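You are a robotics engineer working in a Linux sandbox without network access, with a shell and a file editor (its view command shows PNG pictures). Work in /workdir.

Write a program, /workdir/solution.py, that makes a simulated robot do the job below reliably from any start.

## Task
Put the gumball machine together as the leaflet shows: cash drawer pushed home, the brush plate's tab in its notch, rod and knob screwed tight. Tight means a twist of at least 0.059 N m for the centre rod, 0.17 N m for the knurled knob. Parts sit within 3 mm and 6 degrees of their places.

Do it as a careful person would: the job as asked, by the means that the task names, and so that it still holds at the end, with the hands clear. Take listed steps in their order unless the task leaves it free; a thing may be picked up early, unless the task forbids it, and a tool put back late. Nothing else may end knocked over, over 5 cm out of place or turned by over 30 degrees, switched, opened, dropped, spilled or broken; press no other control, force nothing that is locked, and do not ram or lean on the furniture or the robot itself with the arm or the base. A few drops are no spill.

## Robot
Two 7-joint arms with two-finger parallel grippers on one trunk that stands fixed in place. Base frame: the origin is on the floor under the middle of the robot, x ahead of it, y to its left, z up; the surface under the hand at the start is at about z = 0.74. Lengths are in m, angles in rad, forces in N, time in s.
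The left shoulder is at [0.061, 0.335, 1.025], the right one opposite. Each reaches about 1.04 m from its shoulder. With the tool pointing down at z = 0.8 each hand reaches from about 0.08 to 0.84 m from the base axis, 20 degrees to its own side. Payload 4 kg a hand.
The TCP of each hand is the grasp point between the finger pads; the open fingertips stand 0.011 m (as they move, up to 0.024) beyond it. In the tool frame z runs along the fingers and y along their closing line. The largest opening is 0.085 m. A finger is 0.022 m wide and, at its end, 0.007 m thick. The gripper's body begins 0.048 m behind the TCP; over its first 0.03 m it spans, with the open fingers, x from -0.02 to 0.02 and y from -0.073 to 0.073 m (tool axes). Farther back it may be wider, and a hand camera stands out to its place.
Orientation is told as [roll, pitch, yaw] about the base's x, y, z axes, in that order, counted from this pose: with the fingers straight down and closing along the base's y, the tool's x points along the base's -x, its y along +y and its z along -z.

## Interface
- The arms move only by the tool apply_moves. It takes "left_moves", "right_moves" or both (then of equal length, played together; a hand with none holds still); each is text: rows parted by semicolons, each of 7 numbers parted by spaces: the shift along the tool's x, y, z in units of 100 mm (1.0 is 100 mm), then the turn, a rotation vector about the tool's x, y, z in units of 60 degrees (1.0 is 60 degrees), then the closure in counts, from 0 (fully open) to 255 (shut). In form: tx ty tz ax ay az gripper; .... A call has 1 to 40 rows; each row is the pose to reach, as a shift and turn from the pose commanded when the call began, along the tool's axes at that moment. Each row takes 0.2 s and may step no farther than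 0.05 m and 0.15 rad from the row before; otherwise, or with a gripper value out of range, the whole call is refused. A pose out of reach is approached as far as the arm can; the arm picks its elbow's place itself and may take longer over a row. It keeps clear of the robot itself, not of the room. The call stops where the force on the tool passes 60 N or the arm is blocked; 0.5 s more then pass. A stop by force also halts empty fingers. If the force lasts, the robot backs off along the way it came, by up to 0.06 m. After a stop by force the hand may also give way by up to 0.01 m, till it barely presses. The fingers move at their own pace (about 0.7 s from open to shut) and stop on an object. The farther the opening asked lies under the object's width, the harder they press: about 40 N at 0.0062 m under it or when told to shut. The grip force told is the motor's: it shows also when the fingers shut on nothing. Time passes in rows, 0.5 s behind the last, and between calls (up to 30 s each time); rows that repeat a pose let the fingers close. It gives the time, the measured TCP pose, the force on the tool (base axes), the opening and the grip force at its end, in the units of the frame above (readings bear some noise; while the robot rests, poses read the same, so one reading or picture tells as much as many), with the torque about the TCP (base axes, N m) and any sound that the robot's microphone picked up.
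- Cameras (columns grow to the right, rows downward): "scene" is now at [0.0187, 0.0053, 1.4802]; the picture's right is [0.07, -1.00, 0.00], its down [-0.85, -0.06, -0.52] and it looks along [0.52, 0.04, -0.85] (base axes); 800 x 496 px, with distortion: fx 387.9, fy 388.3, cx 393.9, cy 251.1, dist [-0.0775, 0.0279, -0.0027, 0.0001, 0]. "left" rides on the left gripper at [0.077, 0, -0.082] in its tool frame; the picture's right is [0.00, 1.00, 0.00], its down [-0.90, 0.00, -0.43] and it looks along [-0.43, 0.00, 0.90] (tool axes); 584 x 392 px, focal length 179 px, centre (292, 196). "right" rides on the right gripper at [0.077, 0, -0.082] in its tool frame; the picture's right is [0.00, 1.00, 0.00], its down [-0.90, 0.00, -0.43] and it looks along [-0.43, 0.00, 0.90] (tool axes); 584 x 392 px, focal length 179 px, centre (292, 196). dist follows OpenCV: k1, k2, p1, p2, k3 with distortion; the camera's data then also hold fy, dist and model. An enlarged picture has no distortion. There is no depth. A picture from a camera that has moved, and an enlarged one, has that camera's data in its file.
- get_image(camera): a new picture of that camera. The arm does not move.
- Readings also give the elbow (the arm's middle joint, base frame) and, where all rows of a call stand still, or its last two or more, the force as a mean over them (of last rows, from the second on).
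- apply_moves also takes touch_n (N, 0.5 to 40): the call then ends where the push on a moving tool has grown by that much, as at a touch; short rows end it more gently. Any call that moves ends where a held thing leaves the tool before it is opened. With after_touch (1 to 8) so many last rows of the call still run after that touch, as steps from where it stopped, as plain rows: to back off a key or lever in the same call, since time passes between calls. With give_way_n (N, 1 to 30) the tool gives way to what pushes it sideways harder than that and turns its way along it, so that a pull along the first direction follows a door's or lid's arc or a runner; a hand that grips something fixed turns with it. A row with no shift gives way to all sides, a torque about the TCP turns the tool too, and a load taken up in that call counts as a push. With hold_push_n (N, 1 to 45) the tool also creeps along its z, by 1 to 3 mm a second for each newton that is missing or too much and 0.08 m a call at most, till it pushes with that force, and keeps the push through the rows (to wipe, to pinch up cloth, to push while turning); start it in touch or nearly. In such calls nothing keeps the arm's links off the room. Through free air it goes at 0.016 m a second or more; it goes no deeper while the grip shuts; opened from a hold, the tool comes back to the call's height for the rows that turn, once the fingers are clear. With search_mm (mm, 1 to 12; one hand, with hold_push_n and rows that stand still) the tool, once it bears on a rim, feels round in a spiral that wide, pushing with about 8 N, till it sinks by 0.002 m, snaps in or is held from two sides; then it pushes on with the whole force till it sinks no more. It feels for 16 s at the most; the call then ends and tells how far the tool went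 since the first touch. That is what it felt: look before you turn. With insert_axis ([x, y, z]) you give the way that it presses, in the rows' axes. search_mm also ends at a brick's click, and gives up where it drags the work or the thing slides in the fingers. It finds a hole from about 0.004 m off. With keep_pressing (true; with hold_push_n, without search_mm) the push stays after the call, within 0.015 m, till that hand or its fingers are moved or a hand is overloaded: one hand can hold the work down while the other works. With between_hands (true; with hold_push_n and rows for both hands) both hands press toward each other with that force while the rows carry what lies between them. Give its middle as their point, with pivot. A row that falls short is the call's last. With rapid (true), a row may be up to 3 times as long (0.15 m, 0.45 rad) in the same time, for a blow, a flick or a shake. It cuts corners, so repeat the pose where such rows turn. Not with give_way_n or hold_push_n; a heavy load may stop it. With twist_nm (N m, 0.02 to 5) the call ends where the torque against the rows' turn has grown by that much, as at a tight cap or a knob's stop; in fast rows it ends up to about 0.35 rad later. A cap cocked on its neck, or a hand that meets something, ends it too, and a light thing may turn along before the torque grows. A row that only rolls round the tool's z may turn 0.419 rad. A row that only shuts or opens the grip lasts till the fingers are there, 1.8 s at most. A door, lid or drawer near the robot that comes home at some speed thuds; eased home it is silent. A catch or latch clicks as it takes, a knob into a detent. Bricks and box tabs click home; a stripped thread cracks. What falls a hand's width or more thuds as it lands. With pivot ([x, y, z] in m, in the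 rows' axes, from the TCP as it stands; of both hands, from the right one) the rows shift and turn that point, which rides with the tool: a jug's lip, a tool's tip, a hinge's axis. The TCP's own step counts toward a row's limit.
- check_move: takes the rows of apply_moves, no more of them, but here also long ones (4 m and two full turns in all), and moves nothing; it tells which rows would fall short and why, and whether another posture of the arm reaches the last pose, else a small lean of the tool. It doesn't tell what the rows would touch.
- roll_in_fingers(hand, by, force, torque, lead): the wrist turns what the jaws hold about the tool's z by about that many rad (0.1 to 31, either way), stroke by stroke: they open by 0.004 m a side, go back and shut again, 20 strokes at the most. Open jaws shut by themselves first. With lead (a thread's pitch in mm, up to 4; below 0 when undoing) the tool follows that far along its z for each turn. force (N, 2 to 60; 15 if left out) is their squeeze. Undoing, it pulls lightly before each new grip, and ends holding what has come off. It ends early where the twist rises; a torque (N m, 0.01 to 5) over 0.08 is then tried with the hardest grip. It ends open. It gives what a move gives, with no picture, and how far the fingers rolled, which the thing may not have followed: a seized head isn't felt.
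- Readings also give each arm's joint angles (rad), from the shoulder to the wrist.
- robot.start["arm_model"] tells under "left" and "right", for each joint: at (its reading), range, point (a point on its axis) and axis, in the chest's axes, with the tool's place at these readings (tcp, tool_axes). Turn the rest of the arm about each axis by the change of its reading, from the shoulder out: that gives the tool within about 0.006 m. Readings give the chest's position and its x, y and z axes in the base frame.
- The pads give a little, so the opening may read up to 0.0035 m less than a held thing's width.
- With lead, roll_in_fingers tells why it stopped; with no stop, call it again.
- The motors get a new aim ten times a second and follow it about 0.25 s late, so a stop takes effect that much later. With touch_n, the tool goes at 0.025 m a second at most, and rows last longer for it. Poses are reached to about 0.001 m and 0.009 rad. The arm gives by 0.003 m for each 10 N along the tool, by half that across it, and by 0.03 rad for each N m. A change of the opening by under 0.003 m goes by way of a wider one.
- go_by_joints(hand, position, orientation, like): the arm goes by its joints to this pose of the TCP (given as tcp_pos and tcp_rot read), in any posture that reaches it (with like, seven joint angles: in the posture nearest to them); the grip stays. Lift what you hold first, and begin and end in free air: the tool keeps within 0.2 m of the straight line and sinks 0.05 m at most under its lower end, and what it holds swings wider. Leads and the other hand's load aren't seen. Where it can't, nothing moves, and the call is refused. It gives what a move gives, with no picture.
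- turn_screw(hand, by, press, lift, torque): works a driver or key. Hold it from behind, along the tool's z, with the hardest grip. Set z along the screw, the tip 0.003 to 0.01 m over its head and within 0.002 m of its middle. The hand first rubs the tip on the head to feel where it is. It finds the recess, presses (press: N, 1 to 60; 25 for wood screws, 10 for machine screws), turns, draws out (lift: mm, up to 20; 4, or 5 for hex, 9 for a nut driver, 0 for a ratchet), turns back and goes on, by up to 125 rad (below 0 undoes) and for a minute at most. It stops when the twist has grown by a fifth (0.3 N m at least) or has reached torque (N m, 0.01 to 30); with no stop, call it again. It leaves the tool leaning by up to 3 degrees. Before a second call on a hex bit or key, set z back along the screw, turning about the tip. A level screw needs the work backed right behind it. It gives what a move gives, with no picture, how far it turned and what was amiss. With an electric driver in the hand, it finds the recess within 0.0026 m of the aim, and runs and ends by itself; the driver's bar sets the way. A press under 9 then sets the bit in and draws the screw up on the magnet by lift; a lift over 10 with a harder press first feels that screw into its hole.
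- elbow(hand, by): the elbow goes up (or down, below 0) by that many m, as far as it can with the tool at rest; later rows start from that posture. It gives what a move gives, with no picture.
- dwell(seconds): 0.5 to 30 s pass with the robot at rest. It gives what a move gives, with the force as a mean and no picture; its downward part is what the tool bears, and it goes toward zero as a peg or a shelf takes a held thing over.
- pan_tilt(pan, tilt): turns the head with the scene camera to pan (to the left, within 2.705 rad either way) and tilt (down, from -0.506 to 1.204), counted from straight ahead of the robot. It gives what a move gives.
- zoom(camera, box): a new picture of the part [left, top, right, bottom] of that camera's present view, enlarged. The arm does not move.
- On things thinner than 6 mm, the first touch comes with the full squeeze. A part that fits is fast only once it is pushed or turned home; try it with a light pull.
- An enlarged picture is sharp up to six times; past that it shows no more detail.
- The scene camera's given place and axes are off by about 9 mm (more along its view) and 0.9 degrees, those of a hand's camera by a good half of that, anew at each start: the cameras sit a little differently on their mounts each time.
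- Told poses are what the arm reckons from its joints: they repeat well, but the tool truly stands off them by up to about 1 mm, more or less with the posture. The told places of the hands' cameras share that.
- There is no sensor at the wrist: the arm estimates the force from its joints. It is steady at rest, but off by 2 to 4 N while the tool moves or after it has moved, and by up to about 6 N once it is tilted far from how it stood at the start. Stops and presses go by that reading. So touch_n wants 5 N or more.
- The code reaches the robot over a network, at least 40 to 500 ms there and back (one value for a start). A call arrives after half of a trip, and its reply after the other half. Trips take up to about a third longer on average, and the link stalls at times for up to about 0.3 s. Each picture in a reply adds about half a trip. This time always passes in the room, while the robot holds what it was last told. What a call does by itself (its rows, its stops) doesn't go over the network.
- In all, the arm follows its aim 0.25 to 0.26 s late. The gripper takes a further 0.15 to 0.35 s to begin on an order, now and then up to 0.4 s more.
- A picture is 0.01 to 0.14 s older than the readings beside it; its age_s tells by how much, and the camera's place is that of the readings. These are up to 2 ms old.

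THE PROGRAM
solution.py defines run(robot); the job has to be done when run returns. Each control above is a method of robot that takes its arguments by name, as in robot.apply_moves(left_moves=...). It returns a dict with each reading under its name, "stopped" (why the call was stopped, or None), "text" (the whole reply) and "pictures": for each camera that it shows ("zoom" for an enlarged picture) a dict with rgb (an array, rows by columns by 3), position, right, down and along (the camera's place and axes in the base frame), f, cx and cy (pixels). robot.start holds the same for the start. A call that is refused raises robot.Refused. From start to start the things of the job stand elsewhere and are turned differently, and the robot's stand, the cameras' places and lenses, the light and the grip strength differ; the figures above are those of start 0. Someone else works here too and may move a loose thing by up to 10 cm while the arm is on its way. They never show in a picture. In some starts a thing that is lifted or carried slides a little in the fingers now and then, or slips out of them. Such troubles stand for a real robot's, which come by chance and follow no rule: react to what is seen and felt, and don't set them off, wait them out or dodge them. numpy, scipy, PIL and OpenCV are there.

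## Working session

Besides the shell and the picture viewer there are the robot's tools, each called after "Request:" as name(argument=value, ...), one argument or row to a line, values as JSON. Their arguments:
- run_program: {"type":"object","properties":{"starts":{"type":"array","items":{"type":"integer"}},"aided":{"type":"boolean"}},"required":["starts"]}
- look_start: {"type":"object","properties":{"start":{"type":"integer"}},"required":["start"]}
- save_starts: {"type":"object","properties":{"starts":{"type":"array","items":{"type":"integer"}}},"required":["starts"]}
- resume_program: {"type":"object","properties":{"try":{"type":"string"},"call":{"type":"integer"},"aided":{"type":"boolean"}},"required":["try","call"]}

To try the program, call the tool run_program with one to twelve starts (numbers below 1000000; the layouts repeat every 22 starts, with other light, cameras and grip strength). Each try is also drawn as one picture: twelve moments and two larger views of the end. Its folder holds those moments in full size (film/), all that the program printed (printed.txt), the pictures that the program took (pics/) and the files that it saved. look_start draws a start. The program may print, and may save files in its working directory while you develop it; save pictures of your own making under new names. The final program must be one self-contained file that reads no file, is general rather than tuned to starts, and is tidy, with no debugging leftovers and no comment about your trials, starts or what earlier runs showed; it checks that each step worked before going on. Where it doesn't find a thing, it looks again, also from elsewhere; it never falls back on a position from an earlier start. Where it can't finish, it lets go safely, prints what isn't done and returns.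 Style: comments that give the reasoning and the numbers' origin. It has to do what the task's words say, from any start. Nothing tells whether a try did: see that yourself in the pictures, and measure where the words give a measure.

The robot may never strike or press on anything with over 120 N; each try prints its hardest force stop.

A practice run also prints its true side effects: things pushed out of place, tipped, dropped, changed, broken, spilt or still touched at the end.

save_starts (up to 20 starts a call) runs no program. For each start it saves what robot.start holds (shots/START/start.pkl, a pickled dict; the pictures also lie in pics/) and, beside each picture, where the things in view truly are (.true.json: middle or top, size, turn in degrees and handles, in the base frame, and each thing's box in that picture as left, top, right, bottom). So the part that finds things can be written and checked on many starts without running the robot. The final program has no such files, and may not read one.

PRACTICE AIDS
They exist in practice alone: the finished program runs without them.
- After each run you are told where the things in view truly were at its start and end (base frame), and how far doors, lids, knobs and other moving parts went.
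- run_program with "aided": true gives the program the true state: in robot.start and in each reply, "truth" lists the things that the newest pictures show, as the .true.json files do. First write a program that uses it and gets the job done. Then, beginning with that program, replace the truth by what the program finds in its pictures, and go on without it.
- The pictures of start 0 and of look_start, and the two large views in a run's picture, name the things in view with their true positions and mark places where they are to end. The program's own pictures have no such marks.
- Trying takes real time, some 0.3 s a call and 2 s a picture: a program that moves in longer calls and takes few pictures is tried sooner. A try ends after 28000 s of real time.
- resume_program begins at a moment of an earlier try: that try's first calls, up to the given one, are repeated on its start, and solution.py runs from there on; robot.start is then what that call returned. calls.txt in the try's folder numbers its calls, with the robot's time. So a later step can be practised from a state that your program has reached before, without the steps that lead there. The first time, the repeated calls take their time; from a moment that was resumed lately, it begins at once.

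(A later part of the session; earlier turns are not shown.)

Request:
run_program(
  starts=[0,1,2,3,4,5,6,7,8,10,11,32],
  aided=true,
)

```text
start 0: the program ran to its end; ended at 365 s after 156 calls; force stops 0; side effects: none; picture: runs/023_start0/film.png
truly, at the start (base frame, m): gumball machine body middle [0.649, 0.014, 0.797], turned 161.0 degrees; cash drawer middle [0.473, -0.191, 0.752], turned -130.0 degrees; dispensing wheel middle [0.516, 0.016, 0.753], turned -88.0 degrees; brush plate middle [0.476, 0.242, 0.747], turned 79.0 degrees; machine globe middle [0.61, 0.256, 0.796], turned 8.0 degrees; top ring middle [0.412, 0.029, 0.746], turned -136.0 degrees; machine lid middle [0.542, -0.306, 0.753], turned -93.0 degrees; centre rod middle [0.658, -0.124, 0.819], turned -93.0 degrees; knurled knob middle [0.751, -0.27, 0.749], turned 4.0 degrees; peg block middle [0.658, -0.124, 0.753], turned -93.0 degrees; gumball refill carton middle [0.88, -0.315, 0.89], turned -91.0 degrees
truly, at the end (base frame, m): gumball machine body middle [0.649, 0.014, 0.797], turned 161.0 degrees; cash drawer middle [0.473, -0.191, 0.752], turned -130.0 degrees; dispensing wheel middle [0.516, 0.016, 0.753], turned -88.0 degrees; brush plate middle [0.476, 0.243, 0.747], turned 79.0 degrees; machine globe middle [0.61, 0.256, 0.796], turned 8.0 degrees; top ring middle [0.444, 0.11, 0.746], turned -136.0 degrees; machine lid middle [0.543, -0.306, 0.753], turned -93.0 degrees; centre rod middle [0.658, -0.123, 0.819], turned -93.0 degrees; knurled knob middle [0.751, -0.27, 0.749], turned 3.0 degrees; gumball refill carton middle [0.88, -0.315, 0.89], turned -91.0 degrees; toffee carton middle [0.88, 0.425, 0.89], turned -93.0 degrees
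knob [26 66s]   MOVED ring [32. 81.  0.] yaw 0.0 tilt 0
[32 75s] OUT ring the ring has slipped out of the fingers z 36 landed [32. 81.  0.] tilt 0 [0.74, 0.753]
ring lid rod globe wheel plate drawer knob ring lid [156 364s] END real 425s cpu 3s

start 1: the program ran to its end; ended at 261 s after 143 calls; force stops 0; side effects: none; picture: runs/023_start1/film.png
truly, at the start (base frame, m): gumball machine body middle [0.656, 0.186, 0.797], turned 36.0 degrees; cash drawer middle [0.794, -0.173, 0.752], turned 28.0 degrees; dispensing wheel middle [0.82, 0.109, 0.753], turned -153.0 degrees; brush plate middle [0.539, 0.417, 0.747], turned -106.0 degrees; machine globe middle [0.704, 0.433, 0.796], turned -161.0 degrees; top ring middle [0.494, -0.059, 0.746], turned -124.0 degrees; machine lid middle [0.564, -0.193, 0.753], turned 100.0 degrees; centre rod middle [0.658, -0.033, 0.819], turned -120.0 degrees; knurled knob middle [0.496, -0.136, 0.749], turned 2.0 degrees; peg block middle [0.658, -0.033, 0.753], turned -120.0 degrees
truly, at the end (base frame, m): gumball machine body middle [0.656, 0.186, 0.797], turned 36.0 degrees; cash drawer middle [0.794, -0.173, 0.752], turned 28.0 degrees; dispensing wheel middle [0.82, 0.108, 0.753], turned -153.0 degrees; brush plate middle [0.538, 0.417, 0.747], turned -106.0 degrees; machine globe middle [0.7, 0.424, 0.796], turned -157.0 degrees; top ring middle [0.494, -0.06, 0.746], turned -123.0 degrees; machine lid middle [0.564, -0.192, 0.753], turned 100.0 degrees; centre rod middle [0.658, -0.034, 0.819], turned -120.0 degrees; knurled knob middle [0.496, -0.136, 0.749], turned 2.0 degrees; gumball refill carton middle [0.93, -0.265, 0.89], turned -91.0 degrees
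knob ring lid rod [72 135s]   ! apply_moves stopped in row 11 (left hand): the held thing left the tool; the commanded pose is now the measured one []
[76 139s] OUT globe the globe has slipped out of the fingers z 14 landed [-4. -9.  0.] tilt 0 [0.74, 0.853]
globe wheel plate knob ring lid [143 261s] END real 311s cpu 3s

start 2: the program ran to its end; ended at 240 s after 126 calls; force stops 0; side effects: none; picture: runs/023_start2/film.png
truly, at the start (base frame, m): gumball machine body middle [0.607, 0.068, 0.797], turned -21.0 degrees; cash drawer middle [0.533, -0.076, 0.752], turned -20.0 degrees; dispensing wheel middle [0.51, 0.217, 0.753], turned -105.0 degrees; brush plate middle [0.596, 0.425, 0.747], turned 30.0 degrees; machine globe middle [0.691, 0.24, 0.796], turned -79.0 degrees; top ring middle [0.558, -0.301, 0.746], turned -35.0 degrees; machine lid middle [0.766, 0.039, 0.753], turned -136.0 degrees; centre rod middle [0.724, -0.158, 0.819], turned -125.0 degrees; knurled knob middle [0.644, -0.219, 0.749], turned -62.0 degrees
truly, at the end (base frame, m): gumball machine body middle [0.607, 0.068, 0.797], turned -21.0 degrees; cash drawer middle [0.534, -0.077, 0.752], turned -20.0 degrees; dispensing wheel middle [0.51, 0.217, 0.753], turned -105.0 degrees; brush plate middle [0.596, 0.424, 0.747], turned 30.0 degrees; machine globe middle [0.691, 0.24, 0.796], turned -79.0 degrees; top ring middle [0.634, -0.335, 0.746], turned -35.0 degrees; machine lid middle [0.766, 0.039, 0.753], turned -136.0 degrees; centre rod middle [0.725, -0.158, 0.819], turned -125.0 degrees; knurled knob middle [0.645, -0.218, 0.749], turned -62.0 degrees; gumball refill carton middle [0.88, -0.315, 0.89], turned -91.0 degrees; toffee carton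 middle [0.88, 0.425, 0.89], turned -93.0 degrees
knob [25 50s]   MOVED ring [ 76. -34.   0.] yaw 0.0 tilt 0
[31 57s] OUT ring the ring has slipped out of the fingers z 36 landed [ 76. -34.   0.] tilt 0 [0.74, 0.753]
ring rod globe wheel plate drawer knob ring [126 240s] END real 265s cpu 2s

start 3: the program ran to its end; ended at 240 s after 124 calls; force stops 0; side effects: none; picture: runs/023_start3/film.png
truly, at the start (base frame, m): gumball machine body middle [0.71, 0.209, 0.797], turned -98.0 degrees; cash drawer middle [0.544, -0.143, 0.752], turned 136.0 degrees; dispensing wheel middle [0.539, 0.271, 0.753], turned -128.0 degrees; brush plate middle [0.482, 0.427, 0.747], turned -4.0 degrees; machine globe middle [0.668, 0.431, 0.796], turned 100.0 degrees; top ring middle [0.76, 0.065, 0.746], turned 74.0 degrees; machine lid middle [0.708, -0.23, 0.753], turned 39.0 degrees; centre rod middle [0.611, -0.02, 0.819], turned -130.0 degrees; knurled knob middle [0.45, 0.124, 0.749], turned -44.0 degrees; peg block middle [0.611, -0.02, 0.753], turned -130.0 degrees
truly, at the end (base frame, m): gumball machine body middle [0.71, 0.209, 0.797], turned -98.0 degrees; cash drawer middle [0.545, -0.142, 0.752], turned 136.0 degrees; dispensing wheel middle [0.539, 0.271, 0.753], turned -127.0 degrees; brush plate middle [0.482, 0.426, 0.747], turned -4.0 degrees; machine globe middle [0.677, 0.417, 0.796], turned 101.0 degrees; top ring middle [0.76, 0.065, 0.746], turned 74.0 degrees; machine lid middle [0.691, -0.21, 0.753], turned 33.0 degrees; centre rod middle [0.56, 0.047, 0.751], turned -40.0 degrees; knurled knob middle [0.451, 0.123, 0.749], turned -44.0 degrees; gumball refill carton middle [0.88, -0.265, 0.89], turned -91.0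 degrees; toffee carton middle [0.88, 0.475, 0.89], turned -93.0 degrees
knob lid [45 94s] SLID rod [ -0.3   0.9 -25.8] tilt 1 yaw 0.0
rod [55 113s]   ! apply_moves stopped in row 3 (left hand): the held thing left the tool; the commanded pose is now the measured one []
[59 117s] OUT globe the globe has slipped out of the fingers z 35 landed [  9. -14.   0.] tilt 0 [0.74, 0.853]
globe wheel plate drawer knob [119 232s]   ! apply_moves stopped in row 8 (right hand): the held thing left the tool; the commanded pose is now the measured one []
[123 236s] OUT lid the lid has slipped out of the fingers z 162 landed [-17.  20.   0.] tilt 0 [0.74, 0.766]
lid [124 240s] END real 294s cpu 2s

start 4: the program ran to its end; ended at 287 s after 151 calls; force stops 0; side effects: none; picture: runs/023_start4/film.png
truly, at the start (base frame, m): gumball machine body middle [0.655, 0.181, 0.797], turned -42.0 degrees; cash drawer middle [0.51, -0.197, 0.752], turned 179.0 degrees; dispensing wheel middle [0.475, 0.222, 0.753], turned -23.0 degrees; brush plate middle [0.489, 0.076, 0.747], turned 106.0 degrees; machine globe middle [0.589, 0.381, 0.796], turned 111.0 degrees; top ring middle [0.457, -0.074, 0.746], turned 100.0 degrees; machine lid middle [0.623, -0.109, 0.753], turned 3.0 degrees; centre rod middle [0.708, -0.138, 0.819], turned -91.0 degrees; knurled knob middle [0.572, 0.003, 0.749], turned -131.0 degrees
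truly, at the end (base frame, m): gumball machine body middle [0.655, 0.181, 0.797], turned -42.0 degrees; cash drawer middle [0.51, -0.197, 0.752], turned 179.0 degrees; dispensing wheel middle [0.475, 0.223, 0.753], turned -23.0 degrees; brush plate middle [0.489, 0.076, 0.747], turned 106.0 degrees; machine globe middle [0.589, 0.381, 0.796], turned 111.0 degrees; top ring middle [0.457, -0.074, 0.746], turned 100.0 degrees; machine lid middle [0.623, -0.109, 0.753], turned 16.0 degrees; centre rod middle [0.707, -0.139, 0.819], turned -91.0 degrees; knurled knob middle [0.526, -0.038, 0.749], turned -133.0 degrees; gumball refill carton middle [0.88, -0.315, 0.89], turned -91.0 degrees; toffee carton middle [0.88, 0.425, 0.89], turned -93.0 degrees
[12 28s]   MOVED knob [-47. -41.   0.] yaw 5.0 tilt 0
[18 34s] OUT knob the knob has slipped out of the fingers z 35 landed [-47. -41.   0.] tilt 0 [0.74, 0.758]
knob ring lid rod globe wheel plate drawer [124 234s]   ! apply_moves stopped in row 3 (right hand): the held thing left the tool; the commanded pose is now the measured one []
[124 234s] setback knob the right arm was stopped: stopped in row 3 (right hand): the held thing left the tool; the commanded pose is now the measured one
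[133 251s] SLID ring [1.1 2.2 2.1] tilt 0 yaw 0.0
ring [146 274s] SLID lid [1.5 1.6 1.5] tilt 0 yaw 13.0
lid [151 287s] END real 318s cpu 3s

start 5: the program ran to its end; ended at 237 s after 128 calls; force stops 0; side effects: none; picture: runs/023_start5/film.png
truly, at the start (base frame, m): gumball machine body middle [0.57, 0.021, 0.797], turned -62.0 degrees; cash drawer middle [0.554, -0.286, 0.752], turned 130.0 degrees; dispensing wheel middle [0.727, 0.125, 0.753], turned 123.0 degrees; brush plate middle [0.548, 0.173, 0.747], turned 167.0 degrees; machine globe middle [0.685, 0.253, 0.796], turned -88.0 degrees; top ring middle [0.817, -0.007, 0.746], turned -91.0 degrees; machine lid middle [0.75, -0.261, 0.753], turned -95.0 degrees; centre rod middle [0.705, -0.081, 0.819], turned -85.0 degrees; knurled knob middle [0.556, -0.163, 0.749], turned 171.0 degrees; peg block middle [0.705, -0.081, 0.753], turned -85.0 degrees
truly, at the end (base frame, m): gumball machine body middle [0.57, 0.021, 0.797], turned -62.0 degrees; cash drawer middle [0.554, -0.286, 0.752], turned 130.0 degrees; dispensing wheel middle [0.727, 0.125, 0.753], turned 123.0 degrees; brush plate middle [0.548, 0.172, 0.747], turned 167.0 degrees; machine globe middle [0.686, 0.253, 0.796], turned -88.0 degrees; top ring middle [0.817, -0.007, 0.746], turned -91.0 degrees; machine lid middle [0.749, -0.262, 0.753], turned -96.0 degrees; centre rod middle [0.705, -0.081, 0.819], turned -85.0 degrees; knurled knob middle [0.557, -0.163, 0.749], turned 171.0 degrees; gumball refill carton middle [0.93, -0.315, 0.89], turned -91.0 degrees; toffee carton middle [0.93, 0.425, 0.89], turned -93.0 degrees
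knob lid rod globe wheel plate drawer knob lid [128 236s] END real 271s cpu 2s

start 6: the program ran to its end; ended at 299 s after 135 calls; force stops 0; side effects: none; picture: runs/023_start6/film.png
truly, at the start (base frame, m): gumball machine body middle [0.587, 0.094, 0.797], turned 130.0 degrees; cash drawer middle [0.495, -0.078, 0.752], turned -94.0 degrees; dispensing wheel middle [0.43, 0.186, 0.753], turned -152.0 degrees; brush plate middle [0.478, 0.374, 0.747], turned 45.0 degrees; machine globe middle [0.615, 0.326, 0.796], turned 77.0 degrees; top ring middle [0.758, -0.088, 0.746], turned 52.0 degrees; machine lid middle [0.736, -0.326, 0.753], turned -155.0 degrees; centre rod middle [0.603, -0.101, 0.819], turned -98.0 degrees; knurled knob middle [0.44, 0.021, 0.749], turned -173.0 degrees; peg block middle [0.603, -0.101, 0.753], turned -98.0 degrees
truly, at the end (base frame, m): gumball machine body middle [0.587, 0.094, 0.797], turned 130.0 degrees; cash drawer middle [0.501, -0.023, 0.752], turned -86.0 degrees; dispensing wheel middle [0.43, 0.185, 0.753], turned -152.0 degrees; brush plate middle [0.477, 0.373, 0.747], turned 45.0 degrees; machine globe middle [0.615, 0.325, 0.796], turned 77.0 degrees; top ring middle [0.593, -0.048, 0.753], turned -129.0 degrees; machine lid middle [0.736, -0.325, 0.753], turned -154.0 degrees; centre rod middle [0.603, -0.1, 0.819], turned -99.0 degrees; knurled knob middle [0.44, 0.024, 0.749], turned 179.0 degrees; gumball refill carton middle [0.88, -0.315, 0.89], turned -91.0 degrees; toffee carton middle [0.88, 0.425, 0.89], turned -93.0 degrees
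knob [29 74s]   ! apply_moves stopped in row 10 (right hand): the held thing left the tool; the commanded pose is now the measured one []
[33 78s] OUT ring the ring has slipped out of the fingers z 249 landed [-165.   40.    7.] tilt 14 [0.737, 0.77]
ring lid rod globe wheel plate [103 227s]   MOVED drawer [ 6. 55.  0.] yaw 8.0 tilt 0
[109 235s] OUT drawer the drawer has slipped out of the fingers z 37 landed [ 6. 55.  0.] tilt 0 [0.74, 0.765]
drawer [117 259s]   ! apply_moves stopped in row 8 (right hand): the held thing left the tool; the commanded pose is now the measured one []
[121 264s] OUT knob the knob has slipped out of the fingers z 166 landed [0. 3. 0.] tilt 0 [0.74, 0.758]
knob lid [135 298s] END real 360s cpu 2s

start 7: the program ran to its end; ended at 246 s after 123 calls; force stops 0; side effects: none; picture: runs/023_start7/film.png
truly, at the start (base frame, m): gumball machine body middle [0.684, 0.108, 0.797], turned -165.0 degrees; cash drawer middle [0.526, -0.26, 0.752], turned -168.0 degrees; dispensing wheel middle [0.573, 0.243, 0.753], turned -96.0 degrees; brush plate middle [0.759, 0.365, 0.747], turned -161.0 degrees; machine globe middle [0.842, 0.196, 0.796], turned 93.0 degrees; top ring middle [0.501, 0.073, 0.746], turned -71.0 degrees; machine lid middle [0.676, -0.243, 0.753], turned -135.0 degrees; centre rod middle [0.821, -0.032, 0.819], turned -101.0 degrees; knurled knob middle [0.577, -0.04, 0.749], turned -1.0 degrees
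truly, at the end (base frame, m): gumball machine body middle [0.684, 0.108, 0.797], turned -165.0 degrees; cash drawer middle [0.526, -0.258, 0.752], turned -168.0 degrees; dispensing wheel middle [0.573, 0.241, 0.753], turned -93.0 degrees; brush plate middle [0.816, 0.337, 0.747], turned -161.0 degrees; machine globe middle [0.842, 0.196, 0.796], turned 93.0 degrees; top ring middle [0.526, 0.098, 0.746], turned -75.0 degrees; machine lid middle [0.682, -0.225, 0.753], turned -145.0 degrees; centre rod middle [0.821, -0.032, 0.819], turned -101.0 degrees; knurled knob middle [0.577, -0.04, 0.749], turned 0.0 degrees; gumball refill carton middle [0.93, -0.265, 0.89], turned -91.0 degrees
knob [31 62s]   ! apply_moves stopped in row 10 (left hand): the held thing left the tool; the commanded pose is now the measured one []
[35 67s] OUT ring the ring has slipped out of the fingers z 62 landed [25. 25.  0.] tilt 0 [0.74, 0.753]
ring lid [58 114s]   ! apply_moves stopped in row 1 (left hand): the held thing left the tool; the commanded pose is now the measured one []
[58 114s] setback wheel the left arm was stopped: stopped in row 1 (left hand): the held thing left the tool; the commanded pose is now the measured one
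[62 123s]   MOVED plate [ 57. -28.   0.] yaw 0.0 tilt 0
[68 130s] OUT plate the plate has slipped out of the fingers z 34 landed [ 57. -28.   0.] tilt 0 [0.74, 0.754]
plate drawer knob ring [118 239s]   ! apply_moves stopped in row 8 (right hand): the held thing left the tool; the commanded pose is now the measured one []
[122 243s] OUT lid the lid has slipped out of the fingers z 180 landed [ 6. 19.  0.] tilt 0 [0.74, 0.766]
lid [123 246s] END real 289s cpu 3s

start 8: the program ran to its end; ended at 287 s after 154 calls; force stops 0; side effects: none; picture: runs/023_start8/film.png
truly, at the start (base frame, m): gumball machine body middle [0.693, 0.283, 0.797], turned 167.0 degrees; cash drawer middle [0.647, -0.041, 0.752], turned 2.0 degrees; dispensing wheel middle [0.538, 0.194, 0.753], turned -18.0 degrees; brush plate middle [0.549, 0.39, 0.747], turned 161.0 degrees; machine globe middle [0.672, 0.505, 0.796], turned -2.0 degrees; top ring middle [0.72, 0.153, 0.746], turned 66.0 degrees; machine lid middle [0.585, -0.202, 0.753], turned 85.0 degrees; centre rod middle [0.661, 0.047, 0.819], turned -103.0 degrees; knurled knob middle [0.51, 0.07, 0.749], turned -94.0 degrees; peg block middle [0.661, 0.047, 0.753], turned -103.0 degrees
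truly, at the end (base frame, m): gumball machine body middle [0.693, 0.283, 0.797], turned 167.0 degrees; cash drawer middle [0.647, -0.041, 0.752], turned 2.0 degrees; dispensing wheel middle [0.537, 0.194, 0.753], turned -19.0 degrees; brush plate middle [0.549, 0.391, 0.747], turned 161.0 degrees; machine globe middle [0.672, 0.506, 0.796], turned -1.0 degrees; top ring middle [0.721, 0.152, 0.746], turned 72.0 degrees; machine lid middle [0.586, -0.202, 0.753], turned 82.0 degrees; centre rod middle [0.662, 0.047, 0.819], turned -103.0 degrees; knurled knob middle [0.56, 0.052, 0.749], turned -97.0 degrees; gumball refill carton middle [0.93, -0.215, 0.89], turned -91.0 degrees
[12 26s]   MOVED knob [ 50. -18.   0.] yaw -4.0 tilt 0
[18 33s] OUT knob the knob has slipped out of the fingers z 36 landed [ 50. -18.   0.] tilt 0 [0.74, 0.758]
knob ring lid rod globe wheel plate drawer knob [135 247s] SLID ring [0.5 0.2 2.7] tilt 0 yaw 4.0
ring lid [154 287s] END real 332s cpu 3s

start 10: the program ran to its end; ended at 276 s after 141 calls; force stops 0; side effects: none; picture: runs/023_start10/film.png
truly, at the start (base frame, m): gumball machine body middle [0.661, -0.055, 0.797], turned 38.0 degrees; cash drawer middle [0.445, -0.314, 0.752], turned 66.0 degrees; dispensing wheel middle [0.68, 0.111, 0.753], turned 69.0 degrees; brush plate middle [0.832, 0.214, 0.747], turned 22.0 degrees; machine globe middle [0.914, -0.014, 0.796], turned 120.0 degrees; top ring middle [0.745, -0.201, 0.746], turned -24.0 degrees; machine lid middle [0.534, -0.129, 0.753], turned 52.0 degrees; centre rod middle [0.567, -0.257, 0.819], turned -100.0 degrees; knurled knob middle [0.585, 0.027, 0.749], turned 91.0 degrees; peg block middle [0.567, -0.257, 0.753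], turned -100.0 degrees; gumball refill carton middle [0.612, -0.562, 0.89], turned -136.0 degrees; gumball refill carton middle [0.612, -0.562, 0.79], turned -132.0 degrees
truly, at the end (base frame, m): gumball machine body middle [0.661, -0.055, 0.797], turned 38.0 degrees; cash drawer middle [0.445, -0.314, 0.752], turned 66.0 degrees; dispensing wheel middle [0.68, 0.111, 0.753], turned 69.0 degrees; brush plate middle [0.832, 0.214, 0.747], turned 22.0 degrees; machine globe middle [0.914, -0.014, 0.796], turned 120.0 degrees; top ring middle [0.745, -0.202, 0.746], turned -25.0 degrees; machine lid middle [0.533, -0.129, 0.753], turned 56.0 degrees; centre rod middle [0.568, -0.258, 0.819], turned -100.0 degrees; knurled knob middle [0.625, 0.063, 0.749], turned 101.0 degrees; gumball refill carton middle [0.612, -0.562, 0.89], turned -136.0 degrees
[12 27s]   MOVED knob [40. 36.  0.] yaw 10.0 tilt 0
[18 34s] OUT knob the knob has slipped out of the fingers z 35 landed [40. 36.  0.] tilt 0 [0.74, 0.758]
knob ring lid rod wheel plate drawer knob ring lid [141 276s] END real 335s cpu 3s

start 11: the program ran to its end; ended at 280 s after 133 calls; force stops 0; side effects: none; picture: runs/023_start11/film.png
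truly, at the start (base frame, m): gumball machine body middle [0.542, -0.026, 0.797], turned -60.0 degrees; cash drawer middle [0.452, -0.32, 0.752], turned -49.0 degrees; dispensing wheel middle [0.738, 0.061, 0.753], turned 34.0 degrees; brush plate middle [0.588, 0.174, 0.747], turned 143.0 degrees; machine globe middle [0.612, 0.398, 0.796], turned 68.0 degrees; top ring middle [0.446, -0.18, 0.746], turned 168.0 degrees; machine lid middle [0.626, -0.314, 0.753], turned -159.0 degrees; centre rod middle [0.688, -0.123, 0.819], turned -82.0 degrees; knurled knob middle [0.705, -0.053, 0.749], turned -176.0 degrees; peg block middle [0.688, -0.123, 0.753], turned -82.0 degrees; gumball refill carton middle [0.88, -0.315, 0.89], turned -91.0 degrees
truly, at the end (base frame, m): gumball machine body middle [0.542, -0.026, 0.797], turned -60.0 degrees; cash drawer middle [0.453, -0.321, 0.752], turned -49.0 degrees; dispensing wheel middle [0.738, 0.062, 0.753], turned 34.0 degrees; brush plate middle [0.588, 0.174, 0.747], turned 142.0 degrees; machine globe middle [0.612, 0.398, 0.796], turned 68.0 degrees; top ring middle [0.447, -0.181, 0.746], turned 168.0 degrees; machine lid middle [0.626, -0.315, 0.753], turned -161.0 degrees; centre rod middle [0.688, -0.123, 0.819], turned -82.0 degrees; knurled knob middle [0.705, -0.053, 0.749], turned -176.0 degrees; gumball refill carton middle [0.88, -0.315, 0.89], turned -91.0 degrees; toffee carton middle [0.88, 0.425, 0.89], turned -93.0 degrees
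ring lid rod globe wheel plate drawer ring lid [133 280s] END real 323s cpu 2s

start 32: the program ran to its end; ended at 264 s after 142 calls; force stops 0; side effects: none; picture: runs/023_start32/film.png
truly, at the start (base frame, m): gumball machine body middle [0.661, -0.055, 0.797], turned 38.0 degrees; cash drawer middle [0.445, -0.314, 0.752], turned 66.0 degrees; dispensing wheel middle [0.68, 0.111, 0.753], turned 69.0 degrees; brush plate middle [0.832, 0.214, 0.747], turned 22.0 degrees; machine globe middle [0.914, -0.014, 0.796], turned 120.0 degrees; top ring middle [0.745, -0.201, 0.746], turned -24.0 degrees; machine lid middle [0.534, -0.129, 0.753], turned 52.0 degrees; centre rod middle [0.567, -0.257, 0.819], turned -100.0 degrees; knurled knob middle [0.585, 0.027, 0.749], turned 91.0 degrees; peg block middle [0.567, -0.257, 0.753], turned -100.0 degrees; gumball refill carton middle [0.612, -0.562, 0.89], turned -136.0 degrees; gumball refill carton middle [0.612, -0.562, 0.79], turned -132.0 degrees
truly, at the end (base frame, m): gumball machine body middle [0.661, -0.055, 0.797], turned 38.0 degrees; cash drawer middle [0.445, -0.314, 0.752], turned 66.0 degrees; dispensing wheel middle [0.68, 0.11, 0.753], turned 75.0 degrees; brush plate middle [0.832, 0.213, 0.747], turned 21.0 degrees; machine globe middle [0.914, -0.014, 0.796], turned 120.0 degrees; top ring middle [0.745, -0.203, 0.746], turned -25.0 degrees; machine lid middle [0.533, -0.13, 0.753], turned 57.0 degrees; centre rod middle [0.567, -0.258, 0.819], turned -100.0 degrees; knurled knob middle [0.627, 0.14, 0.749], turned -132.0 degrees; gumball refill carton middle [0.612, -0.562, 0.89], turned -136.0 degrees
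knob ring lid rod wheel plate drawer [110 202s]   ! apply_moves stopped in row 7 (left hand): the held thing left the tool; the commanded pose is now the measured one []
[114 207s] OUT knob the knob has slipped out of the fingers z 156 landed [ 42. 114.   0.] tilt 180 [0.74, 0.758]
knob ring [137 252s] SLID lid [-0.7  0.  -5.8] tilt 0 yaw 0.0
lid [142 264s] END real 308s cpu 3s
```

```bash
cd /workdir; ls; wc -l src/* dev/*; cat src/s1_base.py; cat src/s2_shapes.py
```

```text
dev
pics
runs
shots
solution.py
src
start0
      93 src/s1_base.py
     168 src/s2_shapes.py
     206 src/s3_view.py
     129 src/s4_find.py
     219 src/s5_arm.py
     408 src/s6_plan.py
     226 src/s7_scout.py
     402 src/s8_job.py
      25 dev/e1.py
      21 dev/e10.py
       7 dev/e11.py
      11 dev/e12.py
      26 dev/e2.py
      31 dev/e3.py
      35 dev/e4.py
      11 dev/e5.py
      27 dev/e6.py
      15 dev/e7.py
      30 dev/e8.py
       7 dev/e9.py
      12 dev/ed.py
      21 dev/g1.py
      31 dev/g2.py
      51 dev/g3.py
      28 dev/g4.py
      26 dev/g5.py
     111 dev/hook.py
      21 dev/kin.py
      23 dev/lay.py
      59 dev/lib0.py
      56 dev/lib1.py
       9 dev/lib2.py
      20 dev/lv.py
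   16030 dev/maps.pkl
      59 dev/meas.py
       2 dev/mk.sh
      45 dev/models.py
       8 dev/mos.py
      45 dev/p1.py
     376 dev/p2.py
      15 dev/t1.py
      11 dev/t2.py
      36 dev/t3.py
      34 dev/t4.py
      32 dev/t5.py
      10 dev/t6.py
      14 dev/t7.py
      10 dev/t8.py
      18 dev/t9.py
      43 dev/vt.py
      18 dev/x1.py
      31 dev/x2.py
   19402 total
"""Puts the gumball machine together.

The leaflet's order is drawer, wheel, brush plate, rod, globe, top ring, lid, knob.

Seeing:   every part is a small model of its edges. The scene camera finds the parts roughly.
          The hand cameras, whose mounts are first measured on a part, fit the edges to a few
          tenths of a millimetre: on the table, in the fingers and on the machine.
Planning: for each part a hand, a grip and a way are chosen that are in reach and clear of the
          other things. Where there is none, the part is first set down at a better place. The
          body is slid nearer if a hand could not work over it.
Mounting: parts go on by touch. Depth and a picture have to agree that a part is home before
          the next one is fetched.

Lengths are in m and angles in rad, but for the part models, which are in mm.
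"""
from collections import namedtuple
from contextlib import suppress
from functools import cached_property
from itertools import product

import cv2
import numpy as np
from scipy.optimize import least_squares
from scipy.spatial.transform import Rotation

TABLE = 0.740       # height of the table top
MM = 0.001
UP = np.array([0.0, 0.0, 1.0])
norm = np.linalg.norm


class Setback(Exception):
    """A step has failed, and may be tried again after a new look. lost: a part whose place is no
    longer known."""

    def __init__(self, text, lost=None):
        super().__init__(text)
        self.lost = lost


class GiveUp(Exception):
    """The job cannot go on."""


def wrap(angle, period=2 * np.pi):
    return (angle + period / 2) % period - period / 2


def unit(angle):
    """The level direction at this angle (or directions, at these angles)."""
    return np.stack([np.cos(angle), np.sin(angle), np.zeros_like(angle)], axis=-1)


def spin(rotvec):
    return cv2.Rodrigues(np.asarray(rotvec, float))[0]


def frame(origin, axes):
    result = np.eye(4)
    result[:3, :3], result[:3, 3] = axes, origin
    return result


def upright(xy, yaw=0.0, z=TABLE):
    """The frame of a part that stands level. Its origin is the middle of its foot."""
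    return frame([xy[0], xy[1], z], spin(UP * yaw))


def moved(pose, change):
    """The frame, shifted by change[:3] and turned about its origin by change[3:] (base axes)."""
    return frame(pose[:3, 3] + change[:3], spin(change[3:]) @ pose[:3, :3])


def put(pose, points):
    return points @ pose[:3, :3].T + pose[:3, 3]


def yaw_of(pose):
    return np.arctan2(pose[1, 0] - pose[0, 1], pose[0, 0] + pose[1, 1])


def lean_of(pose):
    return np.arccos(np.clip(pose[2, 2], -1, 1))


def apart(a, b):
    """The level distance between two frames."""
    return norm(a[:2, 3] - b[:2, 3])


def corners(x0, x1, y0, y1, z0, z1):
    return np.array(list(product((x0, x1), (y0, y1), (z0, z1))), float)


# ---------------------------------------------------------------- the parts

def arc(radius, z, first=0, last=360, at=(0, 0)):
    """Points (every 3 mm) and directions of a level circle or a piece of one."""
    count = max(int(np.radians(last - first) * radius / 3), (last - first) // 30, 2)
    angles = np.radians(first + (last - first) * (np.arange(count) + 0.5) / count)
    return np.c_[radius * unit(angles) + [*at, z], unit(angles + np.pi / 2)]


def line(*stops):
    """Points and directions of straight edges from stop to stop."""
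    pieces = []
    for a, b in zip(np.array(stops, float), np.array(stops[1:], float)):
        count = max(2, int(norm(b - a) / 3))
        along = (np.arange(count)[:, None] + 1) / (count + 1)
        pieces.append(np.c_[a + (b - a) * along, np.tile((b - a) / norm(b - a), (count, 1))])
    return np.vstack(pieces)


def oblong(x0, x1, y0, y1, z):
    return line((x0, y0, z), (x1, y0, z), (x1, y1, z), (x0, y1, z), (x0, y0, z))


def hexagon(radius, z):
    return line(*(radius * unit(np.radians(30 + 60 * np.arange(7.0))) + z * UP))


class Shape:
    """What a camera can see of a part, in the part's own frame.

    edges:  arcs and lines.
    walls:  (radius, bottom, top) of round walls, whose outline depends on the viewpoint.
    ball:   (radius, middle's height, bottom, top) of a round belly, likewise.
    tubes:  (inner radius, outer radius, bottom, top), and
    blocks: (x0, x1, y0, y1, bottom, top): the solids that hide edges behind them.
    period: the turn after which it looks the same; 0 for any turn.
    flip:   the x about which it looks nearly the same after half a turn, if any.
    colour: its class in View.colours, and patch: (radius, height) of a disc that shows it.
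    """

    def __init__(self, edges, walls=(), ball=None, tubes=(), blocks=(), period=0.0,
                 flip=None, colour=None, patch=None):
        self.fixed, self.walls, self.ball = np.vstack(edges), walls, ball
        self.tubes, self.blocks, self.period = tubes, blocks, period
        self.flip, self.colour, self.patch = flip, colour, patch
        circle = unit(np.arange(16) * np.pi / 8)
        self.solids = [corners(*block) * MM for block in blocks]
        self.solids += [np.r_[r * circle + low * UP, r * circle + high * UP] * MM
                        for _, r, low, high in tubes]
        if ball:
            radius, middle, low, high = ball
            self.solids.append(np.vstack([np.sqrt(radius ** 2 - (z - middle) ** 2) * circle + z * UP
                                          for z in np.linspace(low, high, 7)]) * MM)
            self.solids += [(r * circle + top * UP) * MM for r, _, top in walls]
        self.hull = np.vstack(self.solids)
        self.height = self.hull[:, 2].max()
        self.radius = norm(self.hull[:, :2], axis=1).max()
        # For planning, upright columns: middle x and y, half length and width, rounding, top.
        columns = [((x0 + x1) / 2, (y0 + y1) / 2, (x1 - x0) / 2, (y1 - y0) / 2, 0, top)
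                   for x0, x1, y0, y1, _, top in blocks]
        columns += [(0, 0, 0, 0, r, top) for *_, r, _, top in (*tubes, *walls)]
        if ball:
            columns += [(0, 0, 0, 0, ball[0] * np.cos(a), ball[1] + ball[0] * np.sin(a + 0.35))
                        for a in (0, 0.35, 0.7)]
        self.columns = np.array(columns) * MM

    def edges(self, pose, camera):
        """The points and directions (own frame, m) of the edges that the camera's place sees."""
        eye = (camera - pose[:3, 3]) @ pose[:3, :3] / MM
        found = [self.fixed]
        for radius, low, high in self.walls:
            if norm(eye[:2]) > radius:
                for side in (-1, 1):
                    foot = radius * unit(np.arctan2(eye[1], eye[0])
                                         + side * np.arccos(radius / norm(eye[:2])))
                    found.append(line(foot + low * UP, foot + high * UP))
        if self.ball:
            radius, middle, low, high = self.ball
            sight = eye - middle * UP
            share = radius / norm(sight)
            axes = np.linalg.svd(sight[None])[2][[1, 2, 0]]
            ring = arc(radius * np.sqrt(1 - share ** 2), 0)
            ring = np.c_[ring[:, :3] @ axes + sight * share ** 2 + middle * UP, ring[:, 3:] @ axes]
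            found.append(ring[(ring[:, 2] > low) & (ring[:, 2] < high)])
        found = np.vstack(found)
        rays = eye - found[:, :3]
        rays /= norm(rays, axis=1, keepdims=True)
        x, y, z = (found[:, None, :3] + rays[:, None] * np.geomspace(1.5, 130, 40)[:, None]).T
        r = np.hypot(x, y)
        skin = 0.4      # so that an edge isn't hidden by the solid that it belongs to
        hidden = np.zeros(x.shape, bool)
        for inner, outer, low, high in self.tubes:
            hidden |= ((r > inner + skin * (inner > 0)) & (r < outer - skin)
                       & (z > low) & (z < high - skin))
        for x0, x1, y0, y1, low, high in self.blocks:
            hidden |= ((x > x0 + skin) & (x < x1 - skin) & (y > y0 + skin) & (y < y1 - skin)
                       & (z > low) & (z < high - skin))
        end_on = abs((rays * found[:, 3:]).sum(axis=1)) > 0.94
        found = found[~hidden.any(axis=0) & ~end_on]
        return found[:, :3] * MM, found[:, 3:]


# All sizes are measured in hand-camera pictures. Chrome sides mirror the table, so chrome parts
# are known mainly by their top edges.
SHAPES = dict(
    # The body's x points out of the drawer's slot, its -y to the notch and the coin handle.
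    body=Shape([arc(48, 100.7), arc(42.6, 98.9),                                # chrome rim
                arc(37.3, 93.7, -80, 260),                                      # ledge, with the notch
                oblong(-49.5, 49.5, -49.5, 49.5, 77.3), oblong(-57.2, 57.2, -57.2, 57.2, 11),
                line((49.5, -26.5, 13), (49.5, -26.5, 36), (49.5, 26.5, 36), (49.5, 26.5, 13)),   # slot
                line((-28.7, -52.8, 34), (28.7, -52.8, 34), (28.7, -52.8, 75.7),
                     (-28.7, -52.8, 75.7), (-28.7, -52.8, 34)),                 # coin plate
                oblong(-18.6, 18.6, -69.5, -62, 57.5)],                         # coin handle
               tubes=[(37.3, 48, 77, 94), (42.7, 48, 94, 100)],
               blocks=[(-57.5, 57.5, -57.5, 57.5, 0, 11), (-49.5, 49.5, -49.5, 49.5, 0, 77),
                       (-18.6, 18.6, -69.5, -62, 47, 57)],
               period=2 * np.pi, colour='red', patch=(55, 45)),
    # The drawer's x points to its handle.
    drawer=Shape([line((25.8, -24.7, 21.6), (-50, -24.7, 21.6)), line((25.8, 24.7, 21.6), (-50, 24.7, 21.6)),
                  line((-52, -22.7, 20), (-52, 22.7, 20)),
                  line((25.8, -22.1, 21.6), (-48, -22.1, 21.6), (-48, 22.1, 21.6), (25.8, 22.1, 21.6)),
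                  line((25.8, -24.7, 0), (-52, -24.7, 0), (-52, 24.7, 0), (25.8, 24.7, 0)),
                  oblong(25.8, 28.3, -27.8, 27.8, 24.9),
                  line((28.3, -27.8, 24.9), (28.3, -27.8, 0), (28.3, 27.8, 0), (28.3, 27.8, 24.9)),
                  line((28.3, -6, 20.4), (51, -6, 20.4), (51, 6, 20.4), (28.3, 6, 20.4))],
                 blocks=[(-52, 25.8, -24.7, 24.7, 0, 21), (25.8, 28.3, -27.8, 27.8, 0, 24.9),
                         (28.3, 52, -6, 6, 4, 20)],
                 period=2 * np.pi, flip=-12, colour='black', patch=(27, 12)),
    wheel=Shape([arc(36.55, 11), arc(36.55, 0), arc(12, 25.5), arc(7.4, 25.5)],
                tubes=[(0, 36.5, 0, 11), (7.4, 12, 11, 25.5)], colour='white', patch=(35, 11)),
    # The plate's -y points to its tab.
    plate=Shape([arc(36.4, 3, -80, 260), arc(32.2, 3, -18, 198), arc(16.5, 14.1), arc(12.4, 14.1),
                 line((-5.3, -36, 3), (-5.3, -42, 3), (5.3, -42, 3), (5.3, -36, 3)),
                 line((17, -6.1, 3), (30, -10.8, 3)), line((-17, -6.1, 3), (-30, -10.8, 3))],
                tubes=[(32.3, 36.4, 0, 3), (12.4, 16.5, 0, 14)],
                period=2 * np.pi, colour='pale', patch=(35, 3)),
    rod=Shape([arc(2, 135), hexagon(6.85, 106), hexagon(6.85, 0),
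               *(line(6.85 * unit(a), 6.85 * unit(a) + 106 * UP) for a in np.radians(30 + 60 * np.arange(6)))],
              walls=[(3, 107, 134)], tubes=[(0, 6.2, 0, 106), (0, 3, 106, 135)], period=np.pi / 3),
    block=Shape([oblong(-35, 35, -30, 30, 11.7), oblong(-35, 35, -30, 30, 0)],
                blocks=[(-35, 35, -30, 30, 0, 11.7)], period=np.pi, colour='wood', patch=(32, 12)),
    globe=Shape([arc(26.1, 109.4), arc(25.4, 112.5)], walls=[(26.1, 100, 113)], ball=(57.7, 47.8, 8, 98),
                colour='glass', patch=(52, 48)),
    ring=Shape([arc(29.8, 13), arc(29.8, 0), arc(21.9, 13), arc(12, 13), arc(8.1, 13)],
               walls=[(29.8, 0, 13)], tubes=[(22, 29.8, 0, 13)], colour='black', patch=(29, 10)),
    lid=Shape([arc(33.9, 5.9), arc(33.9, 0), arc(11, 26), arc(3.6, 26)],
              tubes=[(0, 34, 0, 6), (0, 29, 6, 11), (0, 21, 11, 15), (0, 11, 15, 26)],
              colour='red', patch=(33, 8)),
    knob=Shape([arc(12.28, 4.1), arc(12.28, 14.1), arc(10.45, 16.9)], walls=[(12.28, 4.1, 14.1)],
               tubes=[(0, 12.3, 0, 14.1), (0, 10.5, 14.1, 16.9)], colour='pale', patch=(11, 16)))
# What still shows of a part once it is in the machine.
MOUNTED = dict(
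    SHAPES,
    drawer=Shape([oblong(25.8, 28.3, -27.8, 27.8, 24.9),
                  line((28.3, -27.8, 24.9), (28.3, -27.8, 0), (28.3, 27.8, 0), (28.3, 27.8, 24.9)),
                  line((28.3, -6, 20.4), (51, -6, 20.4), (51, 6, 20.4), (28.3, 6, 20.4))],
                 blocks=[(25.8, 28.3, -27.8, 27.8, 0, 24.9), (28.3, 52, -6, 6, 4, 20)], period=2 * np.pi),
    wheel=Shape([arc(36.55, 11), arc(12, 25.5), arc(7.4, 25.5)],
                tubes=[(7.4, 12, 11, 25.5), (37.3, 48, 0, 16), (42.7, 48, 16, 22)]),
    rod=Shape([arc(2, 135), hexagon(6.85, 106)], walls=[(3, 107, 134)],
              tubes=[(0, 6.2, 0, 106), (0, 3, 106, 135)], period=np.pi / 3))
# The top of the body's coin handle, and the air on both sides of it.
HANDLE, FLANKS = (Shape([line((x0, y, 57.5), (x1, y, 57.5)) for x0, x1 in spans for y in (-64, -66, -68)],
                        tubes=SHAPES['body'].tubes, blocks=SHAPES['body'].blocks[:2])
                  for spans in ([(-17, 17)], [(-34, -22), (22, 34)]))
PEG = 0.012     # the rod stands this high on its block
```

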